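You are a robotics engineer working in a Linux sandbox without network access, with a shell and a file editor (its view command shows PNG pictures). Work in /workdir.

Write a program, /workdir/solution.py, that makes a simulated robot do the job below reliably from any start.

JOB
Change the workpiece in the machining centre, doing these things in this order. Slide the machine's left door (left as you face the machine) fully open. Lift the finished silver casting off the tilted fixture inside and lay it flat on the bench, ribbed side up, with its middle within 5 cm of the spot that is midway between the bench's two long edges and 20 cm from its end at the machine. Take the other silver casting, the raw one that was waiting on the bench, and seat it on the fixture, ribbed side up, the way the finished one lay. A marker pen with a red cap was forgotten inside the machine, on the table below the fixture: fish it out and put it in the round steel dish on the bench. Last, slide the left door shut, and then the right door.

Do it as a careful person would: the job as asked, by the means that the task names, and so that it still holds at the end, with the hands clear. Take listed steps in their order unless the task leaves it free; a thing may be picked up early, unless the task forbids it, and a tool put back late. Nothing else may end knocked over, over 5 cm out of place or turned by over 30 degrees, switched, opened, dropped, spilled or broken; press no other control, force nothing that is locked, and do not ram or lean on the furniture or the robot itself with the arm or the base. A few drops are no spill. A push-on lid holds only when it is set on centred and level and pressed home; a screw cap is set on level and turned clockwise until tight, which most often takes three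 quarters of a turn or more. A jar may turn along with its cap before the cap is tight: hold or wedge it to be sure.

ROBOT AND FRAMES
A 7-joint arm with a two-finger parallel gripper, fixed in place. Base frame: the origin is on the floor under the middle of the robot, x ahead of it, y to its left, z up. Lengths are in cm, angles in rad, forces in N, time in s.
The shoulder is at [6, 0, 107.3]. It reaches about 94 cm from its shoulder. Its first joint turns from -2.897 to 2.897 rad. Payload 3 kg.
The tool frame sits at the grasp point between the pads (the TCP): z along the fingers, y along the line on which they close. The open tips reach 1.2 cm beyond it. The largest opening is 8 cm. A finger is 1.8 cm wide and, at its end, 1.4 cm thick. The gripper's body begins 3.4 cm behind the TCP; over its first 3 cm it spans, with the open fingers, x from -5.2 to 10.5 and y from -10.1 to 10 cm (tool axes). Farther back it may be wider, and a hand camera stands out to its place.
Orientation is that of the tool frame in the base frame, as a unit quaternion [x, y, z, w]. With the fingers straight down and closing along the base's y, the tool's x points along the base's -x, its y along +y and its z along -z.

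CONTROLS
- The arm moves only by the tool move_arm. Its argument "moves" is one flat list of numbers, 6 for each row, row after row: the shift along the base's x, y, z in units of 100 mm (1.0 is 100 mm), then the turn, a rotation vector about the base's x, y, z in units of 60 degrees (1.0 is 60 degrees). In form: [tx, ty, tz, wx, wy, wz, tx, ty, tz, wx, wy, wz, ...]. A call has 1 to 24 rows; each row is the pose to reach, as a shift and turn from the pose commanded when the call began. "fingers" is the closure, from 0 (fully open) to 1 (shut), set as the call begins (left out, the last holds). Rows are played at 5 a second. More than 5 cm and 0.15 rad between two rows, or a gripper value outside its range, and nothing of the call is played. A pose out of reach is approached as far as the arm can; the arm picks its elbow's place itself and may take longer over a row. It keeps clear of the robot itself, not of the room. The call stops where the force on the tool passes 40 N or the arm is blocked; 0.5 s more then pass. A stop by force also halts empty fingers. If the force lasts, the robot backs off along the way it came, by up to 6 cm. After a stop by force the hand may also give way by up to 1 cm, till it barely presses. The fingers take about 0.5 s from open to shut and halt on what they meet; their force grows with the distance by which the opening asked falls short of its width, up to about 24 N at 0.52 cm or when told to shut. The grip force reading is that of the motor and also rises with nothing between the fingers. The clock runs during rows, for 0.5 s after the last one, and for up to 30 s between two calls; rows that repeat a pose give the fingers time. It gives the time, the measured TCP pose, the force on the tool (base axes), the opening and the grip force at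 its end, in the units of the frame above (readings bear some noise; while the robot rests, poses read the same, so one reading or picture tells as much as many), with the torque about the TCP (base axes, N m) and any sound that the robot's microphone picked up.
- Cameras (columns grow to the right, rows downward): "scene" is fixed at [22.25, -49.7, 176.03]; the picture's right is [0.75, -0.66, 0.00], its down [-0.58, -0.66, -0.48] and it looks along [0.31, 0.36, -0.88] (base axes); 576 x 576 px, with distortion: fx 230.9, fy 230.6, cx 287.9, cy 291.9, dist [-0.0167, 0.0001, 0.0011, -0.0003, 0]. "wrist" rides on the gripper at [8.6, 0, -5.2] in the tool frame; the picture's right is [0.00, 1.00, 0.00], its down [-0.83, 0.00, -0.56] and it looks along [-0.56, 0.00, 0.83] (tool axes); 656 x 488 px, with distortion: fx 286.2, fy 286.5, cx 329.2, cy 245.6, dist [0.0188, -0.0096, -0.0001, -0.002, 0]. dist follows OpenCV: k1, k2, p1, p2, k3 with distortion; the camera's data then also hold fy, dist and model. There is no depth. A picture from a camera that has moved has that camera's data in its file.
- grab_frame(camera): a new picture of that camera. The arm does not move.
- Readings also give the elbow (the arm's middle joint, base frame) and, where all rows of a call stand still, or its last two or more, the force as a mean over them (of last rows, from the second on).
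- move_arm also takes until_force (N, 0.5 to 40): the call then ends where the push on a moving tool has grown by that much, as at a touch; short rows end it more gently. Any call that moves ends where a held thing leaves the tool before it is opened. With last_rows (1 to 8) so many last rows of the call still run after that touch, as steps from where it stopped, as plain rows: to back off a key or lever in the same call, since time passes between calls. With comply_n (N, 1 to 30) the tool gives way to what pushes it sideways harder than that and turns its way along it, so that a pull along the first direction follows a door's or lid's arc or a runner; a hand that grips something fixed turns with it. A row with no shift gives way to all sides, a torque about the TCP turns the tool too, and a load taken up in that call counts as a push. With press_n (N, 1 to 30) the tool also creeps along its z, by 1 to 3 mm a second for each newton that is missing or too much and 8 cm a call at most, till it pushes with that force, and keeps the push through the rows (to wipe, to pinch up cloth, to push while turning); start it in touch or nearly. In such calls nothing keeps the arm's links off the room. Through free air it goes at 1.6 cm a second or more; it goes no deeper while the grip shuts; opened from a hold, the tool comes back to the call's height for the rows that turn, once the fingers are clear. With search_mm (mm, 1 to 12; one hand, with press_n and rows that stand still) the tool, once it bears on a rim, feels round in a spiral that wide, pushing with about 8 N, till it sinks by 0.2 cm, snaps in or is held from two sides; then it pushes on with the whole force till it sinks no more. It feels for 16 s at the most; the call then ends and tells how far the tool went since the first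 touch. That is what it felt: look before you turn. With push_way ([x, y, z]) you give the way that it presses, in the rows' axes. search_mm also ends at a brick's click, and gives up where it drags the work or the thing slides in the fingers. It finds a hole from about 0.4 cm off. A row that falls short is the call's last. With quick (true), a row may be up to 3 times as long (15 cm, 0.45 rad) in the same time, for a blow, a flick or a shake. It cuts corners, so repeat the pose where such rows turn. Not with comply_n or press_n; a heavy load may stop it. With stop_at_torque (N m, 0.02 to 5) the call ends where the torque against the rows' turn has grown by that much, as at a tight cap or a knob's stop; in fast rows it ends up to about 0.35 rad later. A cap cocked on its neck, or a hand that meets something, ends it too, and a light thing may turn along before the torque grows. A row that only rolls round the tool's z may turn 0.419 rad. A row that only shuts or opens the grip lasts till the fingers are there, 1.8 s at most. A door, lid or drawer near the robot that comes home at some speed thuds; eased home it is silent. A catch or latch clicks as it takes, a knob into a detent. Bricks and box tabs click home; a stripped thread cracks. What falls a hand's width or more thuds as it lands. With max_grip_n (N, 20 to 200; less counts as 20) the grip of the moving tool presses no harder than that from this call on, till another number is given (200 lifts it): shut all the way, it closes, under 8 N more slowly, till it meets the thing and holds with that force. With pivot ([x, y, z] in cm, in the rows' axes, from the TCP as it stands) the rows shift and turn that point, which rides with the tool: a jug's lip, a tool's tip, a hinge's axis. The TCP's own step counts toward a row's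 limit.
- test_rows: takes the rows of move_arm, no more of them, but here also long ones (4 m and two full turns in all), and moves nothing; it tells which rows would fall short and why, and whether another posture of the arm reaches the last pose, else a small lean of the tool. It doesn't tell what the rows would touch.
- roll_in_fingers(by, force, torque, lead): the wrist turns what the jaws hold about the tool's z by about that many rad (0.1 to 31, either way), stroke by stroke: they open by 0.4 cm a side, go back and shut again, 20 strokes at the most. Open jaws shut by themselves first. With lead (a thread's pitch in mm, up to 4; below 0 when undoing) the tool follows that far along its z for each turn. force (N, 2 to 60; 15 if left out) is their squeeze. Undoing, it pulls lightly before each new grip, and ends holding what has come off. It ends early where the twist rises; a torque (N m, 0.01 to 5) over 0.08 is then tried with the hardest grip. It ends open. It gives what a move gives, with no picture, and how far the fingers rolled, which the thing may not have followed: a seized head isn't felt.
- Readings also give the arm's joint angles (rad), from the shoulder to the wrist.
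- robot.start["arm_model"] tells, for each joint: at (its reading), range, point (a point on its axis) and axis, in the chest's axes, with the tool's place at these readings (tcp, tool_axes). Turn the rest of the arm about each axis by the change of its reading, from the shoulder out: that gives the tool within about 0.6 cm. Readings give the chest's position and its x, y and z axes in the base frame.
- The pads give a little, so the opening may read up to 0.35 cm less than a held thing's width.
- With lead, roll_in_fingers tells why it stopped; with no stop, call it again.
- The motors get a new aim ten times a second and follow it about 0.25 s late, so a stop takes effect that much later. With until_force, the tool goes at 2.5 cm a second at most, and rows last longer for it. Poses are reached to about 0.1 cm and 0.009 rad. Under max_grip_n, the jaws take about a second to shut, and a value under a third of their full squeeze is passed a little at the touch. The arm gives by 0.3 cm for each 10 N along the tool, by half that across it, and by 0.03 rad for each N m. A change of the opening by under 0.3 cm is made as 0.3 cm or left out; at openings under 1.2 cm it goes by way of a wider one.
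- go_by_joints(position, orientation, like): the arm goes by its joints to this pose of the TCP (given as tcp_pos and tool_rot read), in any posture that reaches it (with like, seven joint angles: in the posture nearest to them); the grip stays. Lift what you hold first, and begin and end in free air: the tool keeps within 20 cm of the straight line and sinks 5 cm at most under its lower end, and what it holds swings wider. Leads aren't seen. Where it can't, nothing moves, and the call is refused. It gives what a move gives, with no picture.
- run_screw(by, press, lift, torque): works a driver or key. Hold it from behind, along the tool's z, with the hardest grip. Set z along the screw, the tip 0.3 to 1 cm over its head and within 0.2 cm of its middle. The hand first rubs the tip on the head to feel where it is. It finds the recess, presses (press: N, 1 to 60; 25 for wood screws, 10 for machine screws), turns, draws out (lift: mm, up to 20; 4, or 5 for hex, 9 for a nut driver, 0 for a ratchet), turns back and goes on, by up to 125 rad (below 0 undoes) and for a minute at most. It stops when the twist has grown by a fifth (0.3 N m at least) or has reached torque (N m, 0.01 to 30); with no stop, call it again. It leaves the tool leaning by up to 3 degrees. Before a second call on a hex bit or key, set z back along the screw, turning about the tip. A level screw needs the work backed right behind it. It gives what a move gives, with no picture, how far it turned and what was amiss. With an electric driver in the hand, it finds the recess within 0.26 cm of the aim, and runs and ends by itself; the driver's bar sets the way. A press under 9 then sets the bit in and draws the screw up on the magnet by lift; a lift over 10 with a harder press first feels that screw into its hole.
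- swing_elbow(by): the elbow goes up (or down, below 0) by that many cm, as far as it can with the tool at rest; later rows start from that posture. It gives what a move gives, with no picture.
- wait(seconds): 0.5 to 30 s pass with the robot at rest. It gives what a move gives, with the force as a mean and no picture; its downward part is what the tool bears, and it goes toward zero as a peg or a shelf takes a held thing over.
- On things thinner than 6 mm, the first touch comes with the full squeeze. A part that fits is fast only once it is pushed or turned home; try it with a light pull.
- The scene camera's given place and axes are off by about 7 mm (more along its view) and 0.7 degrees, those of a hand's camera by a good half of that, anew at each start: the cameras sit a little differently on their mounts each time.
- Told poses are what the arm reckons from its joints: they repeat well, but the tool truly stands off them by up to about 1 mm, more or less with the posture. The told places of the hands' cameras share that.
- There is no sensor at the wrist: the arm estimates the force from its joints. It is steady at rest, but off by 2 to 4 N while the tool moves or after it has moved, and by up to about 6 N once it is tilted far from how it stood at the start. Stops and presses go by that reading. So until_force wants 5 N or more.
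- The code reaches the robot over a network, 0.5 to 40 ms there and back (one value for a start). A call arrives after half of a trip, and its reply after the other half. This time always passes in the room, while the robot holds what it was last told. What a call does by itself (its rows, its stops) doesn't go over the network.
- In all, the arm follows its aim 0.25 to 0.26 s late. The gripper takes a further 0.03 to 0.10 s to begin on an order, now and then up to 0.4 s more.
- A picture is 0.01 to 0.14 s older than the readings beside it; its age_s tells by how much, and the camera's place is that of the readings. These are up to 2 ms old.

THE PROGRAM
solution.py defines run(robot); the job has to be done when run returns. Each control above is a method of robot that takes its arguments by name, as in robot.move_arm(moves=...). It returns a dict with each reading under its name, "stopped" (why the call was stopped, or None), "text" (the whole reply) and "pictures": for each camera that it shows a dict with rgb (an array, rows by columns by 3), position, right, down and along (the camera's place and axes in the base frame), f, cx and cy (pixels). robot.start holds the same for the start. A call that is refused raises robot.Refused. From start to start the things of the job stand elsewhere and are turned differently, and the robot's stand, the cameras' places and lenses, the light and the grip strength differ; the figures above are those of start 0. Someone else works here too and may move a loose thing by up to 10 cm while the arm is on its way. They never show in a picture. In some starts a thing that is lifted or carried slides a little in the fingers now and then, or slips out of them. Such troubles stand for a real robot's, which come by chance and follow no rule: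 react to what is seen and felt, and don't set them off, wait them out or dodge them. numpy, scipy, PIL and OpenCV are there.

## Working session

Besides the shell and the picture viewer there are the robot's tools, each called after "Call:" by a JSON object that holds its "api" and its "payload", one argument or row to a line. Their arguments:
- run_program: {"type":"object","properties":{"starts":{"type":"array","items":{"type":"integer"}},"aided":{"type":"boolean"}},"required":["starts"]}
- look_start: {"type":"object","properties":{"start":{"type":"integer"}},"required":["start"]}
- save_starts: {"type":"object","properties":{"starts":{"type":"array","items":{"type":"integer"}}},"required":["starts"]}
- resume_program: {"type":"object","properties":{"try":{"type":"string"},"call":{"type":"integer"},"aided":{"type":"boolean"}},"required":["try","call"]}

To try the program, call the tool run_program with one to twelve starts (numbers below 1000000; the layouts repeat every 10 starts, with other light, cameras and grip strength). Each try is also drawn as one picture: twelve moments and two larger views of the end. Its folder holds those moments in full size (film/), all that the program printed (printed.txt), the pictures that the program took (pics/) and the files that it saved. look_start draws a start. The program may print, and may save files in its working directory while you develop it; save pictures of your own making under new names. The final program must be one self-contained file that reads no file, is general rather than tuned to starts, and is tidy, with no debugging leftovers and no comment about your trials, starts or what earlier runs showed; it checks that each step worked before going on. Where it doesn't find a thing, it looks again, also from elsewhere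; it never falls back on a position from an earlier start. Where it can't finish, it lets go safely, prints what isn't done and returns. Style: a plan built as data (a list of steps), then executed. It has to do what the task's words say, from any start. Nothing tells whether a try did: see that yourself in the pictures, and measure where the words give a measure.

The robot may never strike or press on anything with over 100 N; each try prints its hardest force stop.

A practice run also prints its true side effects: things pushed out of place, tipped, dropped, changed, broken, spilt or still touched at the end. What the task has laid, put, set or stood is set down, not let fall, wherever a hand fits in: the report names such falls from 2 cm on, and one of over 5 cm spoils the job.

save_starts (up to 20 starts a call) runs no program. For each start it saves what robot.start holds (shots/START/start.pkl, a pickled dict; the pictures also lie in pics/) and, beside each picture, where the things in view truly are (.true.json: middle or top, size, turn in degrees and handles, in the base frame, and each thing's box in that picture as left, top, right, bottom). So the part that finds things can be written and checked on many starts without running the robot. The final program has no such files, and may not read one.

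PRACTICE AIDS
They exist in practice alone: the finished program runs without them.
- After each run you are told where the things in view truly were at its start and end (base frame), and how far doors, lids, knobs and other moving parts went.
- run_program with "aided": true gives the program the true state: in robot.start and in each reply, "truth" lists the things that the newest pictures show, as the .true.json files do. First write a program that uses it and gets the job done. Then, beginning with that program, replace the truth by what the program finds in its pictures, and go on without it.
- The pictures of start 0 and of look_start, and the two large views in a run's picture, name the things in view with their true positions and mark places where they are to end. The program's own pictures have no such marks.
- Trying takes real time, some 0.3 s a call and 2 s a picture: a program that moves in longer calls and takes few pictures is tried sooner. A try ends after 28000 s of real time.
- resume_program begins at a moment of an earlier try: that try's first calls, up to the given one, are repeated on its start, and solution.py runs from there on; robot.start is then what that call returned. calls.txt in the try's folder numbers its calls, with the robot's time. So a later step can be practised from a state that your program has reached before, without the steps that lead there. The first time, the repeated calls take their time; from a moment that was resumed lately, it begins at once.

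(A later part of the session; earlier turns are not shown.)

```bash
cd /workdir; cat src/g_job.py
```

```text
# ------------------------------------------------------------------- the job

FINISHED, RAW, PEN = "finished casting", "raw casting", "pen"
FRONT, PORCH, OVER_BENCH = (-6, -19, 145), (-12, 22, 135), (-33, 38, 112)  # in the machine's frame
BEFORE_FIXTURE = (22, 12, 144)
LOOK_ROUND = (-45, -20, -70, 10, -100)  # headings from the shoulder
SURVEY_VIEWS = [((-8, -21, 150), 0), ((5, -25, 150), 35), ((5, -21, 150), -35)]  # eye, roll
BENCH_VIEWS = [((-41, 24, 130), (-38, 58, 72)), ((-54, 22, 126), (-42, 56, 72))]  # eye, target
TABLE_VIEWS = [((11, 0, 122), (32, 0, 93)), ((10, 2, 108), (36, 2, 93)),
               ((8, 16, 122), (30, 12, 93)), ((6, -8, 124), (28, -10, 93))]
RING_GRIPS = [hand([2.54, -1.41, 0.9], yaw) for yaw in (264.5, 84.5)]  # astride the bore's wall
RING_WALL, RING_OPENING, PEN_WIDTH = (0.9, 1.65), 2.6, (1.3, 2.3)
CLAMP_CLEARANCE, LEAST_ROOM = 9.7, 0.3
SAG = 0.9  # how far the arm gives when it takes up a casting's weight
ALL_ROUND = span(-180, 177, 3)
PEN_GRIPS = [(2.2, 58), (4.0, 38), (5.2, 15)]  # how far off its middle, how askew at most
WAYS_TO_PEN = [  # shifts from a grip: down before the fixture, then level in under it
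    np.array([(-run, 0, 12), (-run, 0, 7), (-run, 0, 2.6), (0, 0, 2.6)]) for run in (3, 6, 9, 12)]
HAND_OUTLINE = [(-5.45, 1.6), (-3.3, 6), (-1.8, 10.5), (1.8, 10.5), (3.3, 6)]  # half, in tool axes
HAND_POINTS = np.vstack([
    [(x, side * y, z) for x, y in HAND_OUTLINE for side in (-1, 1) for z in span(-10, -3.4, 0.66)],
    apply(CAMERA, shifts((-1.5, 1.5), span(-2.1, 2.1, 0.7), (-2.3, 0))[:, :3, 3]),
    *[circle(0, 0, z, 5.5, 2.5)[:, :3] for z in span(-30, -10, 2.5)]])


def require(condition, problem):
    if not condition:
        raise StepFailed(problem)


def within(value, limits):
    return limits[0] <= value <= limits[1]


def alike(A, B, distance, angle):
    return np.all(np.less(gap(A, B), (distance, angle)))


def raised(T, height):
    return shift(z=height) @ T


def leaned_into_reach(T):
    """A tool pose, tipped outward as far as it takes for the arm to reach it."""
    axis = toward(bearing(T[:3, 3]) - 90)
    for lean in np.radians(span(0, 30, 2)):
        leaned = pose(T[:3, 3], Rotation.from_rotvec(lean * axis).as_matrix() @ T[:3, :3])
        if reachable(leaned):
            return leaned
    raise StepFailed("a place on the bench is out of reach")


def way_to_handle(grip):
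    """Poses that lead to a grip on a door's handle, the last stretch along the fingers."""
    return [raised(backed(grip, 6), 5), backed(grip, 4)]


def room_on_way(points, way):
    return room_in_machine(np.vstack([points + step for step in [0, *way]]))


def pen_grips(pen):
    """The grips that the hand has room for, in the machine's frame: merit, pose, angle and way."""
    options = []
    yaws, pitches = span(-50, 50, 5), (25, 30, 35)
    for yaw, pitch, (back, most_askew) in itertools.product(yaws, pitches, PEN_GRIPS):
        along = pen[:3, 0] * np.sign(pen[:3, 0] @ toward(yaw) + 1e-9)
        askew = abs(wrap(heading(along) - yaw))
        grip = hand(pen[:3, 3] - back * along + [0, 0, 0.75], yaw, pitch)
        far_end = grip[:3, 3] + (PEN_LENGTH / 2 + back) * toward(yaw) - [0, 0, 0.75]
        points = np.vstack([apply(grip, HAND_POINTS), far_end])
        for way in WAYS_TO_PEN if askew <= most_askew else ():
            room = room_on_way(points, way)
            merit = min(room, 1.4) - (askew / 40) ** 2 - 0.2 * back + 0.04 * way[0, 0]
            options += [(merit, grip, askew, way)] if room > LEAST_ROOM else []
    return options


def fingers_clear(pen, place):
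    """Whether the open fingers, pointing straight into the machine, miss the pen at a place."""
    axis = pen[:2, 3] + span(-0.45, 0.45, 0.03)[:, None] * PEN_LENGTH * pen[:2, 0]
    beyond = np.abs(np.abs(axis - place[:2] - [0.2, 0]) - [0, 4.7]) - [1.1, 0.7]
    return np.linalg.norm(np.maximum(beyond, 0), axis=1).min() > PEN_RADIUS + 0.1


def pen_catch(pen):
    """The pose and the opening with which to catch a pen that the hand has no room to grip.

    The open fingers pinch a pen that points inward; the shut ones go behind one that lies across.
    """
    middle, inward = pen[:3, 3] + [0, 0, 0.75], pen[:3, 0] * np.sign(pen[0, 0])
    pinches = [middle - back * inward + [0, aside, 0]
               for back in span(2, 7.2, 0.1) for aside in span(-2.7, 2.7, 0.3)]
    pinches.sort(key=lambda place: np.linalg.norm(place - middle))
    catches = [(p, OPENING) for p in pinches if inward[0] > 0.5 and fingers_clear(pen, p)]
    catches += [(middle + side * PEN_LENGTH / 2 * inward + [depth, 0, 0], 0)
                for depth in span(0.4, 2.4, 0.2)[::-1] for side in (-1, 1)]
    for place, opening in catches:
        T = hand(place, 0, SEAT_TILT)
        if room_on_way(apply(T, HAND_POINTS), WAYS_TO_PEN[-1]) > LEAST_ROOM:
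            return T, opening
    raise StepFailed("the hand has no room at the pen")


def last_push(T, place):
    """The shift that brings a casting near enough to a place, if it is not so yet."""
    way = (place - T[:3, 3]) * [1, 1, 0]
    return way - 1.8 * unit(way) if np.linalg.norm(way) > 2.8 else np.zeros(3)


class Job:
    """What has been seen so far, and the actions and checks that the plan is made of."""

    def __init__(self, robot):
        self.arm = Arm(robot)
        self.machine = self.seat = self.bench = self.dish = None
        self.fixture_views = []
        self.sharpness = 0.0  # the share of a casting's edges that this camera shows
        self.doors = {LEFT: SHUT, RIGHT: OPEN}  # where to look for them first
        self.things = {}  # where the castings and the pen were last seen or left
        self.carried = self.held = None  # what is in the fingers, and its pose in the tool frame
        self.placed = set()  # the things that were last set down, and not let slip
        self.vacated = None  # where the raw casting lay
        self.trail = []  # the way back out of a tight place

    # Getting about

    def at(self, point):
        return apply(self.machine, point)

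    def local(self, T):
        return inverse(self.machine) @ T

    def is_in_machine(self, T):
        return self.local(T)[0, 3] > 0

    def on_edge(self, place):
        """The hand lying level, so that the held casting hangs on the finger in its bore."""
        roll = -90 * np.sign(apply(self.held, [*BORE, 0])[1])
        return hand(place, bearing(place) - 72, 97, roll)

    def on_edge_over(self, T):
        return self.on_edge([*T[:2, 3], BENCH_TOP + 30])

    def station(self, point, like=None):
        """The hand at a point of the machine's frame: upright, turned like a pose, or on edge."""
        place = self.at(point)
        if self.carried in (FINISHED, RAW):
            return self.on_edge(place)
        return hand(place, bearing(place) - (0 if like is None else wrist_turn(like)))

    def travel(self, T):
        """Move through free air, going round the front of the robot with the elbow up."""
        start, end = self.local(self.arm.tool)[1, 3], self.local(T)[1, 3]
        for point in (FRONT, PORCH, OVER_BENCH)[::1 if start < end else -1]:
            if min(start, end) + 6 < point[1] < max(start, end) - 2:
                self.arm.move(self.station(point, like=T))
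                self.arm.raise_elbow()
        self.arm.move(T)

    def go_in(self, *poses, step=3.0):
        for T in poses:
            self.trail.append(self.arm.tool)
            self.arm.move(T, step=step)

    def go_out(self, step=3.0, keep=0):
        while len(self.trail) > keep:
            self.arm.move(self.trail[-1], step=step)
            self.trail.pop()

    def look_from(self, eye, target, roll=0.0):
        self.travel(viewpoint(eye, target, roll))
        return self.arm.look()

    def convincing(self, quality):
        return quality > 0.72 * self.sharpness

    # Holding things

    def take_hold(self, name, T):
        self.carried, self.held = name, inverse(self.arm.tool) @ T
        self.placed.discard(name)
        self.arm.top_step = FREE_STEP if name == PEN else LOADED_STEP

    def release(self, opening):
        self.arm.set_jaws(opening)
        self.placed.add(self.carried)
        self.lose_hold()

    def lose_hold(self):
        self.things[self.carried] = self.arm.tool @ self.held
        self.carried = self.held = None
        self.arm.top_step = FREE_STEP

    def carrying(self, T):
        """The tool pose that has the held thing at a pose."""
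        return T @ inverse(self.held)

    def see_in_fingers(self):
        """Measure how the held thing now sits in the grip."""
        view, tool = self.arm.look(), self.arm.tool
        require(self.arm.squeezes, f"the {self.carried} is no longer in the fingers")
        if self.carried == PEN:
            T = pen_in_fingers(view, tool, self.held)
        else:
            T, quality = casting_in_fingers(view, tool, self.held)
            require(self.convincing(quality), "the casting in the fingers could not be made out")
        self.held = inverse(tool) @ T
        return view

    # The machine and its doors

    def spot_machine(self):
        """The machine's rough frame, from a look round with the arm drawn in."""
        self.arm.stand_up()
        for way in LOOK_ROUND:
            middle = np.append((SHOULDER + 78 * toward(way))[:2], SEAT[2, 3])
            view = self.arm.look_from(viewpoint(SHOULDER + 15 * toward(way) + [0, 0, 43], middle))
            rough, _ = search_casting(view, middle, 33, SEAT_TILT, way - 90 + span(-45, 45, 3))
            casting, quality = casting_near(view, rough, 1.0)
            if quality > 0.33:
                return machine_under(casting)
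        raise StepFailed("no casting was seen on the fixture")

    def survey_machine(self, views):
        machine, mount_error, quality = survey(views, self.machine)
        require(quality > 0.3, "the views of the fixture do not agree")
        self.machine, self.arm.mount_error = machine, mount_error
        self.seat = self.things[FINISHED] = machine @ SEAT
        return quality

    def find_machine(self):
        self.arm.set_jaws(OPENING)
        self.machine = self.spot_machine()
        self.trail = [self.arm.tool]
        views = [self.arm.look_from(viewpoint(self.at(eye), self.at(SEAT[:3, 3]), roll))
                 for eye, roll in SURVEY_VIEWS]
        self.sharpness, self.fixture_views = self.survey_machine(views), views
        self.go_out()
        self.arm.stand_up()

    def machine_is_found(self):
        return self.seat is not None

    def handle_grip(self, side, slid):
        """The hand turns with the door, to keep clear of what stands beside the opening."""
        return self.machine @ hand([0, handle_y(side, slid), 136.5], side * 0.85 * slid, 58)

    def see_door(self, side):
        """Look for a door until it is seen from straight before its handle."""
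        for guess in (self.doors[side], OPEN / 2, SHUT, OPEN):
            for _ in range(2):
                grip = self.handle_grip(side, guess)
                eye = grip[:3, 3] - 22 * toward(heading(grip[:3, 2])) + [0, 0, 6]
                slid, score = find_door(self.look_from(eye, grip[:3, 3] - [0, 0, 5]),
                                        self.machine, side)
                if score > 0.3 and abs(slid - guess) < 3:
                    self.doors[side] = slid
                    return slid
                guess = np.clip(slid, SHUT, OPEN)
        raise StepFailed("the door's handle was not found")

    def slide_door(self, side, end):
        """Take a door's handle loosely between the fingers and ease it up to its stop."""
        arm, slid = self.arm, self.see_door(side)
        way = 1 if end == OPEN else -1
        arm.raise_elbow()
        arm.set_jaws(5.5)
        clear, before = way_to_handle(self.handle_grip(side, slid))
        arm.move(clear)
        self.go_in(before, self.handle_grip(side, slid), step=2)
        try:
            arm.set_jaws(2 * HANDLE_RADIUS + 0.7)
            if abs(end - slid) > 2:
                arm.move(self.handle_grip(side, end - 0.6 * way), step=1.1)
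            arm.feel(self.handle_grip(side, end + 1.3 * way), 20, step=0.08)
        finally:
            self.trail = way_to_handle(arm.tool)
            self.doors[side] = abs(self.local(arm.tool)[1, 3]) - handle_y(LEFT, SHUT)
            arm.set_jaws(5.5)
        self.go_out()

    def door_is(self, side, end):
        return abs(self.see_door(side) - end) < 0.8

    # The bench

    def find_bench(self):
        for eye, target in BENCH_VIEWS:
            view = self.look_from(self.at(eye), self.at(target))
            bench, score = find_bench(view, self.machine @ BENCH_FROM_MACHINE)
            if score > 0.25:
                self.bench = bench
                self.see_casting_on_bench(RAW, view)
                self.see_dish(view)
                return

    def bench_is_found(self):
        return self.dish is not None

    def is_over_bench(self, T):
        x, y, _ = apply(inverse(self.bench), T[:3, 3])
        return x < 0 and abs(y) < BENCH_WIDTH / 2

    def bench_views(self, last_seen, first=None):
        """Pictures to look for a thing in: the one at hand, one from close by, then wide ones."""
        if first is not None:
            yield first
        if last_seen is not None and self.is_over_bench(last_seen):
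            place = np.append(last_seen[:2, 3], BENCH_TOP + 2)
            eye = SHOULDER + np.clip(radius(place) - 22, 40, 62) * toward(bearing(place))
            yield self.look_from(np.append(eye[:2], BENCH_TOP + 37), place)
        for eye, target in BENCH_VIEWS:
            yield self.look_from(self.at(eye), self.at(target))

    def castings_beside(self, name):
        """The castings on the bench, other than the one named."""
        return [T for other, T in self.things.items()
                if other not in (name, PEN, self.carried) and self.is_over_bench(T)]

    def see_casting_on_bench(self, name, view=None):
        middle = apply(self.bench, [-45, -10, HALF_THICKNESS])
        for view in self.bench_views(self.things.get(name), view):
            rough, _ = search_casting(view, middle, 48, 0, ALL_ROUND, self.castings_beside(name))
            T, quality = casting_near(view, rough, 1.0)
            if self.convincing(quality):
                self.things[name] = T
                return T
        raise StepFailed(f"the {name} was not found on the bench")

    def see_dish(self, view=None):
        for view in self.bench_views(self.dish, view):
            dish, score = find_dish(view, self.bench, self.castings_beside(None))
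            if score > 0.42:
                self.dish = dish
                return view
        raise StepFailed("the dish was not found")

    # Taking the castings

    def see_casting_on_fixture(self, name):
        for eye, roll in SURVEY_VIEWS[1:]:
            view = self.look_from(self.at(eye), self.seat[:3, 3], roll)
            rough, _ = search_casting(view, self.seat[:3, 3], 12, SEAT_TILT,
< truncated lines 346-361 >
...ed(f"the {name} is not where it was seen")

    def grip_casting(self, name, grip):
        """From above a casting, close in on it by eye and grip the whole wall of its bore."""
        arm = self.arm
        self.go_in(backed(self.see_casting_below(name) @ grip, 2.8), step=2)
        casting = self.see_casting_below(name)
        arm.move(backed(casting @ grip, 2.4), step=1)
        arm.feel(backed(casting @ grip, -0.8), 8, step=0.15)
        require(gap(arm.tool, casting @ grip)[0] < 0.6, "the fingers did not get round the wall")
        require(any(within(arm.set_jaws(0), RING_WALL) for _ in range(2)),
                "the fingers missed the bore's wall")
        self.take_hold(name, casting)

    def lift_casting(self, T):
        """Lift the casting to a pose, taking its weight first so that it drags on no guide pin."""
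        rows = [raised(self.arm.tool, SAG * t) for t in (1 / 3, 2 / 3, 1)]
        end = raised(self.carrying(T), SAG)
        stopped = self.arm.play(rows + [between(rows[-1], end, t) for t in eased(16)])
        require(not stopped, stopped)
        self.see_in_fingers()

    def way_to_fixture(self, T):
        """Poses from the porch in to above a tool pose on the fixture, passing over the clamps."""
        above = pose(CLAMP_CLEARANCE * self.seat[:3, 2]) @ T
        before = pose(self.machine[:3, :3] @ [-35, 5, 0]) @ above
        if self.carried:
            before = self.station(BEFORE_FIXTURE)
        return [self.station(PORCH, like=T), before, above]

    def take_off_fixture(self, name):
        arm, grip = self.arm, RING_GRIPS[0]
        casting = self.seat if self.fixture_views else self.see_casting_on_fixture(name)
        arm.set_jaws(RING_OPENING)
        porch, *way = self.way_to_fixture(casting @ grip)
        self.travel(porch)
        arm.raise_elbow()
        self.go_in(*way)
        if self.fixture_views:
            views, self.fixture_views = self.fixture_views + [arm.look()], []
            self.survey_machine(views)
        self.grip_casting(name, grip)
        self.lift_casting(self.seat @ shift(z=5))
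        self.trail = self.way_to_fixture(self.carrying(self.seat))
        self.go_out()

    def draw_nearer(self, name):
        """Hook the shut fingers into a casting's bore, or a nearer pocket, and draw it in."""
        arm, casting = self.arm, self.things[name]
        bore = apply(casting, [*BORE, 1.4])
        out = toward(bearing(bore))
        place = bore - 1.8 * out if radius(bore) < 87 else min(apply(casting, POCKETS), key=radius)
        hook = leaned_into_reach(hand(place, bearing(bore) + 180))
        distance = max(radius(apply(casting, RING_GRIPS[0][:3, 3])) - 76.5, 2) + 1.2
        arm.set_jaws(0)
        self.travel(raised(hook, 8))
        require(alike(self.see_casting_below(name), casting, 1.2, 5), f"the {name} has moved")
        self.trail = [arm.tool]
        require(not arm.feel(hook, 10), "the fingers did not go into the casting")
        arm.move(pose(-distance * out) @ hook, step=0.8)
        arm.move(pose(out) @ arm.tool, step=1)
        self.trail = [raised(arm.tool, 10)]
        self.go_out()

    def take_off_bench(self, name):
        for _ in range(4):
            casting = self.see_casting_on_bench(name)
            grips = [G for G in RING_GRIPS if reachable(backed(casting @ G, -0.5))]
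            if grips:
                break
            self.draw_nearer(name)
        require(grips, f"the {name} lies out of reach")
        self.arm.set_jaws(RING_OPENING)
        self.travel(backed(casting @ grips[0], 9))
        self.grip_casting(name, grips[0])
        self.vacated = self.things[name]
        self.lift_casting(raised(self.vacated, 3))
        self.trail = [self.on_edge_over(self.arm.tool), raised(self.arm.tool, 7)]
        self.go_out()

    def take_casting(self, name):
        if self.carried:
            return
        if self.is_in_machine(self.things[name]):
            self.take_off_fixture(name)
        else:
            self.take_off_bench(name)

    # Setting the castings down

    def landing(self, place):
        """Where to lay the held casting: near a place, within reach and clear of the rest."""
        others, now, options = self.castings_beside(None), self.arm.tool @ self.held, []
        along = turn("z", bearing(place))
        for short, aside, yaw in itertools.product(span(0, 9, 0.5), (-2, 0, 2), span(150, 230, 10)):
            T = flat(place + apply(along, [-short, aside, 0]), bearing(place) + yaw)
            if reachable(raised(self.carrying(T), -0.5)):
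                room = min(room_beside(pose(push) @ T, others, self.dish)
                           for push in ([0, 0, 0], last_push(T, place)))
                cost = math.hypot(short, aside) + 0.01 * gap(now, T)[1] + 0.03 * abs(yaw - 185)
                options += [(cost - 2 * min(room, 3), T)] if room > LEAST_ROOM else []
        require(options, "the place on the bench is not free or out of reach")
        return min(options, key=lambda option: option[0])[1]

    def lay_on_bench(self, place):
        """Lay the held casting flat. If that is short of the place, the open fingers push it on."""
        arm = self.arm
        over = raised(self.carrying(self.landing(place)), 10)
        self.travel(self.on_edge_over(over))
        self.go_in(over)
        self.see_in_fingers()
        casting = self.landing(place)
        down, push = self.carrying(casting), last_push(casting, place)
        arm.move(raised(down, 10))
        self.go_in(raised(down, 2.5), step=2)
        arm.feel(raised(down, -0.6), 17, step=0.2)
        require(arm.tool[2, 3] < down[2, 3] + 1.0, "the casting met something above the bench")
        self.release(RING_OPENING)
        self.trail = [raised(down, 14)]
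        if push.any():
            arm.move(raised(arm.tool, 0.4), step=1)
            end = pose(push) @ arm.tool
            end[2, 3] = (casting @ RING_GRIPS[0])[2, 3] + 1.2
            arm.move(leaned_into_reach(end), step=0.4)
        arm.move(raised(arm.tool, 3), step=1)
        self.go_out()

    def seat_casting(self):
        """Lower the held casting between the guide pins, measuring it afresh on the way."""
        arm = self.arm
        self.travel(self.station(PORCH, like=self.carrying(self.seat)))
        arm.raise_elbow()
        self.see_in_fingers()
        self.go_in(*self.way_to_fixture(self.carrying(self.seat))[1:])
        self.see_in_fingers()
        self.go_in(self.carrying(self.seat @ shift(y=0.05, z=5)), step=1.5)
        self.see_in_fingers()
        for _ in range(3):
            arm.move(self.carrying(self.seat @ shift(y=0.05, z=4.5)), step=1)
            arm.feel(self.carrying(self.seat @ shift(z=-0.7)), 28, step=0.3)
            self.see_in_fingers()
            if alike(arm.tool @ self.held, self.seat, 0.7, 4):
                self.release(RING_OPENING)
                arm.move(backed(arm.tool, 3), step=1)
                self.trail = self.way_to_fixture(backed(arm.tool, -3))
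                return self.go_out()
            self.lift_casting(self.seat @ shift(z=4))
        raise StepFailed("the casting did not go down onto its seat")

    def unload(self):
        self.take_casting(FINISHED)
        self.lay_on_bench(apply(self.bench, SPOT))

    def finished_lies_on_spot(self):
        if FINISHED not in self.placed:
            return False
        T = self.see_casting_on_bench(FINISHED)
        return np.linalg.norm(T[:3, 3] - apply(self.bench, SPOT)) < 4.2 and T[2, 2] > 0.998

    def load(self):
        self.take_casting(RAW)
        self.seat_casting()

    def raw_is_seated(self):
        if RAW not in self.placed:
            return False
        return alike(self.see_casting_on_fixture(RAW), self.seat, 0.6, 1.8)

    # The pen

    def see_pen_on_table(self):
        self.travel(self.station((-12, 0, 130)))
        self.trail = [self.arm.tool]
        for eye, target in TABLE_VIEWS:
            view = self.arm.look_from(viewpoint(self.at(eye), self.at(target)))
            pen, score = find_pen(view, TABLE_TOP + PEN_RADIUS)
            if score > 0.9:
                return pen
        raise StepFailed("the pen was not found")

    def see_pen_ahead(self):
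        pen, score = find_pen(self.arm.look(), TABLE_TOP + PEN_RADIUS)
        require(score > 0.9, "the pen is not where it was seen")
        return pen

    def lower_fingers(self, grip, way):
        """From the start of a way, bring the fingers in under the fixture and down."""
        self.go_in(*[self.machine @ pose(step) @ grip for step in way[2:]], step=1.2)
        self.trail.append(self.arm.tool)
        self.arm.feel(self.machine @ grip, 10)

    def bring_pen_into_line(self, askew):
        for width in span(2.5, 3 + askew / 20, 0.4)[::-1]:
            self.arm.set_jaws(width)

    def draw_pen_out(self, pen):
        """Catch the pen, draw it toward the door and away from the rotary drive, and let go."""
        arm, way = self.arm, WAYS_TO_PEN[-1]
        catch, opening = pen_catch(pen)
        arm.move(self.machine @ pose(way[0]) @ catch, step=2)
        arm.set_jaws(opening)
        self.lower_fingers(catch, way)
        if opening:
            self.bring_pen_into_line(askew=60)
            arm.set_jaws(0)
        x, y, _ = catch[:3, 3]
        aside = max(np.clip(pen[1, 3] - y, -1.5, 1.5), -9 - y)
        drawn = shift(max(29 - x, -4), aside) @ self.local(arm.tool)
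        arm.feel(self.machine @ drawn, 15, step=0.3)
        arm.set_jaws(opening / 2)
        self.trail[-2:] = [self.machine @ raised(drawn, 3)]
        self.go_out(step=1.2, keep=2)
        arm.set_jaws(OPENING)

    def take_pen_off_table(self):
        """Grip the pen. One that lies too deep or askew is first brought round by the fingers."""
        arm, pen = self.arm, self.see_pen_on_table()
        self.trail.append(arm.tool)
        for _ in range(10):
            arm.set_jaws(OPENING)
            options = pen_grips(self.local(pen))
            if not options:
                self.draw_pen_out(self.local(pen))
                pen = self.see_pen_ahead()
                continue
            _, grip, askew, way = max(options, key=lambda option: option[0])
            arm.move(self.machine @ pose(way[0]) @ grip, step=2)
            expected, pen = pen, self.see_pen_ahead()
            if not alike(pen, expected, 1.2, 8):
                continue
            self.lower_fingers(pose(self.local(pen - expected)[:3, 3]) @ grip, way)
            self.bring_pen_into_line(askew)
            if askew <= 25:
                return self.grip_pen(pen)
            arm.set_jaws(5.0)
            self.go_out(step=1.2, keep=2)
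            pen = self.see_pen_ahead()
        raise StepFailed("the pen did not come into line with the hand")

    def grip_pen(self, pen):
        """Shut the fingers, which bring the pen into line, and come away with it."""
        arm = self.arm
        require(within(arm.set_jaws(0), PEN_WIDTH), "the fingers missed the pen")
        axis = np.cross(arm.tool[:3, 1], [0, 0, 1])
        middle = arm.tool[:3, 3] + axis * (axis @ (pen - arm.tool)[:3, 3])
        self.take_hold(PEN, flat([*middle[:2], pen[2, 3]], heading(axis)))
        self.go_out(step=1.5, keep=2)
        self.go_out()

    def laying_pen(self, place):
        """The tool pose that has the held pen level at a place, pointing along the bench."""
        return self.carrying(flat(place, heading(-np.sign(self.held[0, 0]) * self.bench[:3, 0])))

    def lay_pen(self, place):
        self.go_in(raised(self.laying_pen(place), 2), step=2)
        self.arm.feel(self.laying_pen(place), 8)
        self.release(self.arm.jaws + 1.2)
        self.go_out(step=1.5)

    def put_pen_away(self):
        if not self.carried:
            self.take_pen_off_table()
        self.see_dish()
        self.see_in_fingers()
        self.travel(raised(self.laying_pen(apply(self.dish, ON_SWARF)), 9))
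        self.dish, score = dish_near(self.see_in_fingers(), self.dish)
        require(score > 0.33, "the dish is not where it was seen")
        self.lay_pen(apply(self.dish, ON_SWARF))

    def pen_is_in_dish(self):
        if self.carried or PEN not in self.things:
            return False
        pen, score = find_pen(self.see_dish(), BENCH_TOP + DISH_HEIGHT)
        return score > 0.5 and np.linalg.norm((pen - self.dish)[:2, 3]) < 3.5

    # After trouble

    def recover(self):
        """Back out to free air, leaving the fingers shut only on a thing that they carry."""
        self.arm.rest()
        if self.carried and not self.arm.squeezes:
            self.lose_hold()
        if self.arm.squeezes and not self.carried:
            self.arm.set_jaws(self.arm.jaws + 1.5)
        self.go_out(step=1.5)

    def let_go_safely(self):
        """Set down what is held where it came from, or on the bench where room has been made."""
        self.recover()
        if self.carried == FINISHED and self.vacated is None:
            self.seat_casting()
        elif self.carried == PEN:
            place = np.append(self.vacated[:2, 3], BENCH_TOP + PEN_RADIUS + 1)
            self.travel(raised(self.laying_pen(place), 15))
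            self.lay_pen(place)
        elif self.carried:
            self.lay_on_bench(self.vacated[:3, 3])


Step = collections.namedtuple("Step", "what act check arguments", defaults=[()])

PLAN = [
    Step("find the machine", Job.find_machine, Job.machine_is_found),
    Step("open the left door", Job.slide_door, Job.door_is, (LEFT, OPEN)),
    Step("find the bench, the raw casting and the dish", Job.find_bench, Job.bench_is_found),
    Step("lay the finished casting on the bench", Job.unload, Job.finished_lies_on_spot),
    Step("seat the raw casting on the fixture", Job.load, Job.raw_is_seated),
    Step("put the pen in the dish", Job.put_pen_away, Job.pen_is_in_dish),
    Step("shut the left door", Job.slide_door, Job.door_is, (LEFT, SHUT)),
    Step("shut the right door", Job.slide_door, Job.door_is, (RIGHT, SHUT)),
]
TRIES = 8


def perform(job, step, troubles):
    """Do a step until its check holds. Tells whether it came to that."""
    for attempt in range(TRIES):
        try:
            if attempt:
                job.recover()
                if step.check(job, *step.arguments):
                    return True
            step.act(job, *step.arguments)
            require(step.check(job, *step.arguments), "the check after it did not hold")
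            return True
        except troubles as trouble:
            print(f"Trouble with '{step.what}': {trouble}")
    return False


def run(robot):
    job, troubles = Job(robot), (StepFailed, robot.Refused)
    for index, step in enumerate(PLAN):
        if not perform(job, step, troubles):
            try:
                job.let_go_safely()
            except troubles as trouble:
                print(f"Trouble with letting go: {trouble}")
            print("Not done:", "; ".join(left.what for left in PLAN[index:]) + ".")
            return
    print("The job is done.")
```

```bash
cd /workdir; cat src/f_arm.py; cat src/a_geometry.py
```

```text
# ------------------------------------------------------------------- the arm
# A mast stands behind its left shoulder, where the elbow would go with the hand near the doors.

SHOULDER = np.array([6.0, 0.0, 107.3])
OPENING = 8.0
WRIST = (0, 0, -20.7)  # in the tool frame
CAMERA = pose([8.6, 0, -5.2]) @ turn("y", -34.2) @ turn("z", 90)  # in the tool frame
ROWS_PER_CALL, RAMP = 24, 5
FREE_STEP, LOADED_STEP = 4.0, 2.4  # cm a row at most


def bearing(position):
    """The heading of a place as seen from the shoulder."""
    return heading(np.asarray(position) - SHOULDER)


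def radius(position):
    return np.linalg.norm((np.asarray(position) - SHOULDER)[:2])


def lean_and_yaw(T):
    """A tool pose's lean from straight down, and its yaw on the turn that the wrist can make."""
    axis = np.cross([0, 0, -1.0], T[:3, 2]) + 1e-12
    lean = unit(axis) * math.acos(np.clip(-T[2, 2], -1, 1))
    yaw = heading(Rotation.from_rotvec(-lean).apply(-T[:3, 0]))
    return lean, bearing(T[:3, 3]) + 43 - wrap(bearing(T[:3, 3]) - yaw + 43)


def wrist_turn(T):
    """About what the last joint reads at a pose, in degrees."""
    return bearing(T[:3, 3]) - lean_and_yaw(T)[1]


def stretch(T):
    """Distance from the shoulder to the wrist; the arm is straight at 71.9 cm."""
    joint = apply(T, WRIST) - SHOULDER
    along = joint @ T[:3, 2]
    return math.hypot(along, math.sqrt(joint @ joint - along ** 2) - 8.8)


def reachable(T):
    return stretch(T) < 71.1 and -192 < wrist_turn(T) < 100


def viewpoint(eye, target, roll=0.0):
    """The tool pose that shows a target, above the fingers, to a camera at eye."""
    ray = unit(np.asarray(target, float) - eye)
    T = hand([0, 0, 0], heading(ray), math.degrees(math.acos(-ray[2])) - 24)
    T = twist(np.r_[0, 0, 0, ray * math.radians(roll)]) @ T
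    return pose(eye - apply(T, CAMERA[:3, 3])) @ T


def between(A, B, t):
    """The pose a share t of the way from A to B."""
    (lean_a, yaw_a), (lean_b, yaw_b) = lean_and_yaw(A), lean_and_yaw(B)
    place, lean = A[:3, 3] + t * (B[:3, 3] - A[:3, 3]), lean_a + t * (lean_b - lean_a)
    return twist(np.r_[place, lean]) @ hand([0, 0, 0], yaw_a + t * (yaw_b - yaw_a))


def rows_needed(A, B, step):
    """How many rows lead from A to B at step cm, and a like turn, a row."""
    angle = 8 * math.radians(gap(A, between(A, B, 1 / 8))[1])
    return max(gap(A, B)[0] / step, angle / min(0.125, 0.04 * step))


def eased(count):
    """Shares of a way, row by row, that start and end slowly."""
    speeds = np.minimum(1, np.minimum(np.arange(1, count + 1), np.arange(count, 0, -1)) / RAMP)
    return np.cumsum(speeds) / speeds.sum()


class Arm:
    """The robot's controls, in poses."""

    def __init__(self, robot):
        self.robot = robot
        self.reading = robot.start
        self.mount_error = np.zeros(6)
        self.top_step = FREE_STEP

    @property
    def tool(self):
        rotation = Rotation.from_quat(self.reading["tool_rot"])
        return pose(self.reading["tcp_pos"], rotation.as_matrix())

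    @property
    def jaws(self):
        return self.reading["gripper_width"]

    @property
    def squeezes(self):
        return self.jaws > 0.6 and self.reading["grasp_force"] > 8

    def play(self, rows, **options):
        start, moves = self.tool, []
        for T in rows:
            moves += [*(T[:3, 3] - start[:3, 3]) / 10, *rotation_between(start, T) * 3 / math.pi]
        self.reading = self.robot.move_arm(moves=[float(v) for v in moves], **options)
        stopped = self.reading["stopped"]
        if stopped and "robot's body" in stopped:
            self.reading = self.robot.swing_elbow(by=-4)  # down is away from the mast
        return stopped

    def move(self, target, step=4.0):
        """Move smoothly through free air and check that the hand got there."""
        step = min(step, self.top_step)
        calls = math.ceil(rows_needed(self.tool, target, step) / (ROWS_PER_CALL - RAMP) + 1e-6)
        for left in range(calls, 0, -1):
            start, end = self.tool, between(self.tool, target, 1 / left)
            count = min(math.ceil(rows_needed(start, end, step)) + RAMP - 1, ROWS_PER_CALL)
            stopped = self.play([between(start, end, t) for t in eased(count)])
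            distance, angle = gap(self.tool, end)
            if stopped or distance > 1.8 or angle > 5:
                raise StepFailed(stopped or "the arm fell short of a pose")

    def feel(self, target, force, step=0.4):
        """Move slowly, up to a touch. Tells whether there was one."""
        start = self.tool
        count = int(np.clip(math.ceil(rows_needed(start, target, step)), 1, ROWS_PER_CALL))
        rows = [between(start, target, (i + 1) / count) for i in range(count)]
        return bool(self.play(rows, until_force=force))

    def set_jaws(self, width):
        self.reading = self.robot.move_arm(moves=[0.0] * 18, fingers=float(1 - width / OPENING))
        return self.jaws

    def rest(self):
        self.reading = self.robot.wait(seconds=0.5)

    def look(self):
        """A picture from the hand's camera, with the arm at rest."""
        self.rest()
        picture = self.robot.grab_frame(camera="wrist")["pictures"]["wrist"]
        return View(picture, self.jaws).corrected(self.mount_error)

    def look_from(self, T):
        self.move(T)
        return self.look()

    def raise_elbow(self):
        """With the hand in free air, bring the elbow up by steps, but not toward the mast."""
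        for _ in range(5):
            joints, change = np.array(self.reading["joint angles"]), np.zeros(7)
            change[0] = max(math.radians(bearing(apply(self.tool, WRIST))), 0) - joints[0]
            change[2] = -joints[2]
            if np.abs(change).max() < 0.4:
                return
            like = joints + change * min(1, 0.8 / np.abs(change).max())
            self.reading = self.robot.go_by_joints(
                position=self.reading["tcp_pos"], orientation=self.reading["tool_rot"],
                like=like.tolist())

    def stand_up(self):
        """Draw the arm in and face ahead, so tall that the elbow passes inside the mast."""
        for way in (bearing(self.tool[:3, 3]), 10):
            self.move(hand(SHOULDER + 22 * toward(way) + [0, 0, 40], way))
        self.raise_elbow()
"""Change the workpiece in the machining centre.

The job is the list of steps in PLAN, at the end of this file. Lengths are in cm
and poses are 4 x 4 matrices. The program knows the shapes of the machine and of
the castings; where anything stands is measured with the cameras.
"""
import collections
import itertools
import math

import cv2
import numpy as np
from scipy.ndimage import maximum_filter
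from scipy.optimize import least_squares
from scipy.spatial.transform import Rotation


class StepFailed(Exception):
    """A step could not be finished."""


# ------------------------------------------------------------------ geometry

def unit(v):
    v = np.asarray(v, float)
    return v / np.linalg.norm(v, axis=-1, keepdims=True)


def pose(position, rotation=np.eye(3)):
    T = np.eye(4)
    T[:3, :3], T[:3, 3] = rotation, position
    return T


def shift(x=0.0, y=0.0, z=0.0):
    return pose([x, y, z])


def turn(axis, degrees):
    return pose([0, 0, 0], Rotation.from_euler(axis, degrees, degrees=True).as_matrix())


def twist(six):
    """The pose given by a shift and a rotation vector."""
    return pose(six[:3], Rotation.from_rotvec(six[3:]).as_matrix())


def inverse(T):
    return np.linalg.inv(T)


def apply(T, points):
    return np.asarray(points, float) @ T[:3, :3].T + T[:3, 3]


def rotation_between(A, B):
    return Rotation.from_matrix(B[:3, :3] @ A[:3, :3].T).as_rotvec()


def gap(A, B):
    """Distance (cm) and angle (degrees) between two poses."""
    return (np.linalg.norm(B[:3, 3] - A[:3, 3]),
            math.degrees(np.linalg.norm(rotation_between(A, B))))


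def heading(v):
    return math.degrees(math.atan2(v[1], v[0]))


def toward(degrees):
    return np.array([math.cos(math.radians(degrees)), math.sin(math.radians(degrees)), 0.0])


def wrap(degrees):
    return (degrees + 180) % 360 - 180


def flat(position, yaw):
    return pose(position) @ turn("z", yaw)


def hand(position, yaw, pitch=0.0, roll=0.0):
    """Tool pose: fingers pitched from straight down toward yaw, camera behind them."""
    return flat(position, yaw) @ turn("y", 180 - pitch) @ turn("z", roll)


def backed(T, distance):
    return T @ shift(z=-distance)


def span(low, high, step):
    return np.arange(low, high + step / 2, step)


def shifts(xs, ys, zs=(0.0,)):
    poses = np.tile(np.eye(4), (len(xs) * len(ys) * len(zs), 1, 1))
    poses[:, :3, 3] = list(itertools.product(xs, ys, zs))
    return poses


def turns(axis, angles):
    return np.array([turn(axis, a) for a in angles])


def combine(*sets):
    """All products of one pose from each set."""
    poses = np.eye(4)[None]
    for more in sets:
        poses = (poses[:, None] @ np.reshape(more, (1, -1, 4, 4))).reshape(-1, 4, 4)
    return poses
```

```bash
cd /workdir; sed -n 340,365p src/g_job.py; cat dev/e22.py; cat dev/r.py | head -30; cat dev/hooks.py; cat dev/mk.sh
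```

```text
    # Taking the castings

    def see_casting_on_fixture(self, name):
        for eye, roll in SURVEY_VIEWS[1:]:
            view = self.look_from(self.at(eye), self.seat[:3, 3], roll)
            rough, _ = search_casting(view, self.seat[:3, 3], 12, SEAT_TILT,
                                      heading(self.seat[:3, 0]) + span(-45, 45, 3))
            for guess, reach in ((self.seat, 1.0), (rough, 1.0), (self.seat, 3.0)):
                T, quality = casting_near(view, guess, reach)
                if self.convincing(quality):
                    self.things[name] = T
                    return T
        raise StepFailed(f"the {name} was not found on the fixture")

    def see_casting_below(self, name):
        view = self.arm.look()
        for reach in (1.0, 3.0):
            T, quality = casting_near(view, self.things[name], reach)
            if self.convincing(quality):
                self.things[name] = T
                return T
        raise StepFailed(f"the {name} is not where it was seen")

    def grip_casting(self, name, grip):
        """From above a casting, close in on it by eye and grip the whole wall of its bore."""
        arm = self.arm

def run(robot):
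    job=Job(Spy(robot)); arm=job.arm; job.placed=set()
    base=[G.copy() for G in RING_GRIPS]
    for dz in (0.5,0.8,1.1):
        try:
            casting=job.see_casting_on_bench(RAW)
            arm.set_jaws(RING_OPENING); G=shift(z=dz)@RING_GRIPS[0]
            job.travel(backed(casting@G,9)); arm.move(backed(job.see_casting_below(RAW)@G,2.8),step=2)
            casting=job.see_casting_below(RAW); arm.move(casting@G,step=0.5); arm.set_jaws(0); job.take_hold(RAW,casting)
            job.lift_casting(raised(casting,2))
            def st(n): print(dz,n,arm.jaws,arm.reading['grasp_force'],inverse(job.held)[:3,3],six(job.held@RING_GRIPS[0])[3:])
            st('lifted')
            for i in range(2):
                arm.move(raised(arm.tool,2.5)); arm.move(raised(arm.tool,-2.5))
            job.see_in_fingers(); st('shaken')
            arm.feel(job.carrying(raised(casting,-0.6)),17,step=0.2); job.release(RING_OPENING); arm.move(raised(arm.tool,8))
        except StepFailed as e:
            print(dz,e); job.trail=[raised(arm.tool,8)]; job.recover()
import base64
STATE=_pk.loads(base64.b64decode(b'gASVXwUAAAAAAAB9lCiMB21hY2hpbmWUjBZudW1weS5fY29yZS5tdWx0aWFycmF5lIwMX3JlY29uc3RydWN0lJOUjAVudW1weZSMB25kYXJyYXmUk5RLAIWUQwFilIeUUpQoSwFLBEsEhpRoBYwFZHR5cGWUk5SMAmY4lImIh5RSlChLA4wBPJROTk5K/////0r/////SwB0lGKJQ4Ak/mAnj7HmP/EiSe2gj+Y/AAAAAAAAAABKAjXZRBJDQPEiSe2gj+a/JP5gJ4+x5j8AAAAAAAAAAPB1W17srCHAAAAAAAAAAAAAAAAAAAAAAAAAAAAAAPA/AAAAAAAAAAAAAAAAAAAAAAAAAAAAAAAAAAAAAAAAAAAAAAAAAADwP5R0lGKMBHNlYXSUaARoB0sAhZRoCYeUUpQoSwFLBEsEhpRoEYlDgPAiSe2gj+a/1Qfii+mW4j9gIU3Ycwjav1R8dqtqrVNAJf5gJ4+x5r9UI7Q0Hnviv+NlLWqH4dk/+0mm/4LoQsAAAAAAAAAAAHhJfPi8WuI/SIcVWX426j8AAAAAAGBfQAAAAAAAAAAAAAAAAAAAAAAAAAAAAAAAAAAAAAAAAPA/lHSUYowFYmVuY2iUaARoB0sAhZRoCYeUUpQoSwFLBEsEhpRoEYlDgE3XmbX+teY/1oV/0imL5j8AAAAAAAAAAH+Y5oxw6FJA1oV/0imL5r9N15m1/rXmPwAAAAAAAAAA4dCHrJHiR0AAAAAAAAAAAAAAAAAAAAAA////////7z////////9RQAAAAAAAAAAAAAAAAAAAAAAAAAAAAAAAAAAAAAAAAPA/lHSUYowEZGlzaJRoBGgHSwCFlGgJh5RSlChLAUsESwSGlGgRiUOATdeZtf615j/WhX/SKYvmPwAAAAAAAAAAMtkdo6yyR0DWhX/SKYvmv03XmbX+teY/AAAAAAAAAAA7Jf9R0VNBQAAAAAAAAAAAAAAAAAAAAAD////////vP////////1FAAAAAAAAAAAAAAAAAAAAAAAAAAAAAAAAAAAAAAAAA8D+UdJRijAlzaGFycG5lc3OUaAKMBnNjYWxhcpSTlGgRQwjJxA9SDhHqP5SGlFKUjAVkb29yc5R9lChLAWgtaBFDCNPMzMzMbEZAlIaUUpRK/////0dARmZmZmZmZnWMBnRoaW5nc5R9lCiMEGZpbmlzaGVkIGNhc3RpbmeUaARoB0sAhZRoCYeUUpQoSwFLBEsEhpRoEYlDgIUyBCdGJdi/k9XVMpui7T9Augc7XX9e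v5sfjn7UJk5ApzGqtpqi7b/xNCBnLSXYv+8K/kZuqmc/+HXlqQdNTkA2xV5o+ClgP0fidi/kDGc/bkWfnfP/7z8UTQEDUl9SQAAAAAAAAAAAAAAAAAAAAAAAAAAAAAAAAAAAAAAAAPA/lHSUYowLcmF3IGNhc3RpbmeUaARoB0sAhZRoCYeUUpQoSwFLBEsEhpRoEYlDgCpw75cINuU/Qdd1tM315z+zwzUM4EtNP+0sn4HW7jlAXneHVMb1578d+slRCDblPws0onUYdmS/k6kRQv/9UkCMw73z3Sxkv/8NyuZTKFA/ciLEnvj/7z/Ou6qlo1hSQAAAAAAAAAAAAAAAAAAAAAAAAAAAAAAAAAAAAAAAAPA/lHSUYnWMB2NhcnJpZWSUTowEaGVsZJROjAd2YWNhdGVklE6MBXRyYWlslF2UjAZfbW91bnSUaARoB0sAhZRoCYeUUpQoSwFLBoWUaBGJQzD+ji4rABXRP0eUjeuB49a/z0PviRKG2r9j7Ptyov5TP9+mxHhMR1E/scme4omOdL+UdJRijAVfY2FsbJRLS3Uu')); CALL0=75
PLAN=PLAN[4:5]

# ======== development hooks (not part of the final program)
import pickle as _pk, time as _tm
np.set_printoptions(precision=2,suppress=True,linewidth=200)
TRUTH={}
_log=open('log.txt','w',buffering=1)
def LOG(*a): print(*a,file=_log)
def six(D): return np.r_[D[:3,3],np.degrees(rotation_between(np.eye(4),D))]
class Spy:
    def __init__(s,r): s.r=r; s.start=r.start; s.Refused=r.Refused; s.n=0; s.arm=None; s.job=None; s.last=r.start; s.note(r.start)
    def note(s,r):
        for t in r.get('truth') or []:
            o=TRUTH.get(t['name'])
            if o and 'centre' in t and t['name'] in ('raw timing cover','marker pen','chip dish','timing cover casting') and (np.linalg.norm(np.subtract(o['centre'],t['centre']))>0.15): LOG('      truth:',t['name'],t['centre'],t.get('yaw'),t.get('tilt'))
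            TRUTH[t['name']]=t
    def __getattr__(s,name):
        f=getattr(s.r,name)
        def g(**k):
            r=f(**k); s.n+=1; s.note(r)
            if name=='grab_frame':
                p=dict(r['pictures'][k['camera']]); p['truth']=dict(TRUTH); p['width']=s.last['gripper_width']
                p['T']=pose(s.last['tcp_pos'],Rotation.from_quat(s.last['tool_rot']).as_matrix()); p['mount']=None if s.arm is None else s.arm.mount_error
                p['machine']=getattr(s.job,'machine',None)
                _pk.dump(p,open('%s%03d.pkl'%(k['camera'][0],s.n),'wb')); LOG('  #%d picture'%s.n)
            elif 'tcp_pos' in r:
                s.last=r
                LOG('  #%d %s t=%.1f'%(s.n,name[:5],r['time']),r['tcp_pos'],'F',r['force'],'w',r['gripper_width'],r['grasp_force'],'q',np.round(r['joint angles'],1),'el',(np.round(apply(inverse(s.job.machine),r['elbow'])) if s.job is not None and s.job.machine is not None else '[]'),(r['stopped'] or '')[11:50],' '.join(l for l in r['text'].split('\n') if 'sound' in l or 'heard' in l))
            return r
        return g
def _fmt(x):
    if isinstance(x,np.ndarray) and x.shape==(4,4): return 'T%s yaw %.1f tilt %.1f'%(x[:3,3],heading(x[:3,0]),math.degrees(math.acos(min(1,abs(x[2,2])))))
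    if isinstance(x,tuple): return ' | '.join(_fmt(y) for y in x)
    if isinstance(x,(float,np.floating)): return '%.2f'%x
    return str(x)[:80]
_depth=[0]
def _logged(f,name):
    def g(*a,**k):
        _depth[0]+=1
        try: r=f(*a,**k)
        finally: _depth[0]-=1
        if _depth[0]==0: LOG('    >',name,_fmt(r))
        return r
    return g
for _n in 'settle_casting search_casting casting_near casting_in_fingers survey find_door find_bench find_dish dish_near find_pen pen_in_fingers'.split(): globals()[_n]=_logged(globals()[_n],_n)
for _n in ('landing',): setattr(Job,_n,_logged(getattr(Job,_n),_n))
_init=Job.__init__
def _init2(self,robot):
    _init(self,robot); robot.arm=self.arm; robot.job=self
    if STATE:
        self.__dict__.update(STATE); self.arm.mount_error=STATE['_mount']
Job.__init__=_init2
_perform=perform
def perform(job,step,refused):
    LOG('==',step.what,'| call',job.arm.robot.n+CALL0)
    st={k:v for k,v in job.__dict__.items() if k not in('arm','fixture_views')}; st['_mount']=job.arm.mount_error; st['_call']=job.arm.robot.n+CALL0
    _pk.dump(st,open('state%d.pkl'%ALL.index(step),'wb'))
    return _perform(job,step,refused)
ALL=list(PLAN); CALL0=0; STATE=None
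_print=print
def print(*a,**k):
    _print(*a,**k)
    if not k: _print('!!',*a,file=_log)
_run=run
def run(robot): _run(Spy(robot))

_sif=Job.see_in_fingers
def _sif2(self):
    v=_sif(self)
    if self.carried!=PEN: LOG('    held: tcp in casting',inverse(self.held)[:3,3],min((six(self.held@G)[3:] for G in RING_GRIPS),key=np.linalg.norm))
    return v
Job.see_in_fingers=_sif2

_lf=Job.lower_fingers
def _lf2(self,grip,way):
    LOG('    lower',grip[:3,3],'yaw %.0f pitch %.0f run %.0f room %.1f'%(heading(grip[:3,2]),math.degrees(math.acos(-grip[2,2])),way[0,0],room_in_machine(apply(grip,HAND_POINTS))))
    return _lf(self,grip,way)
Job.lower_fingers=_lf2
#!/bin/bash
cat /workdir/src/[a-z]_*.py "$@" > /workdir/solution.py
```

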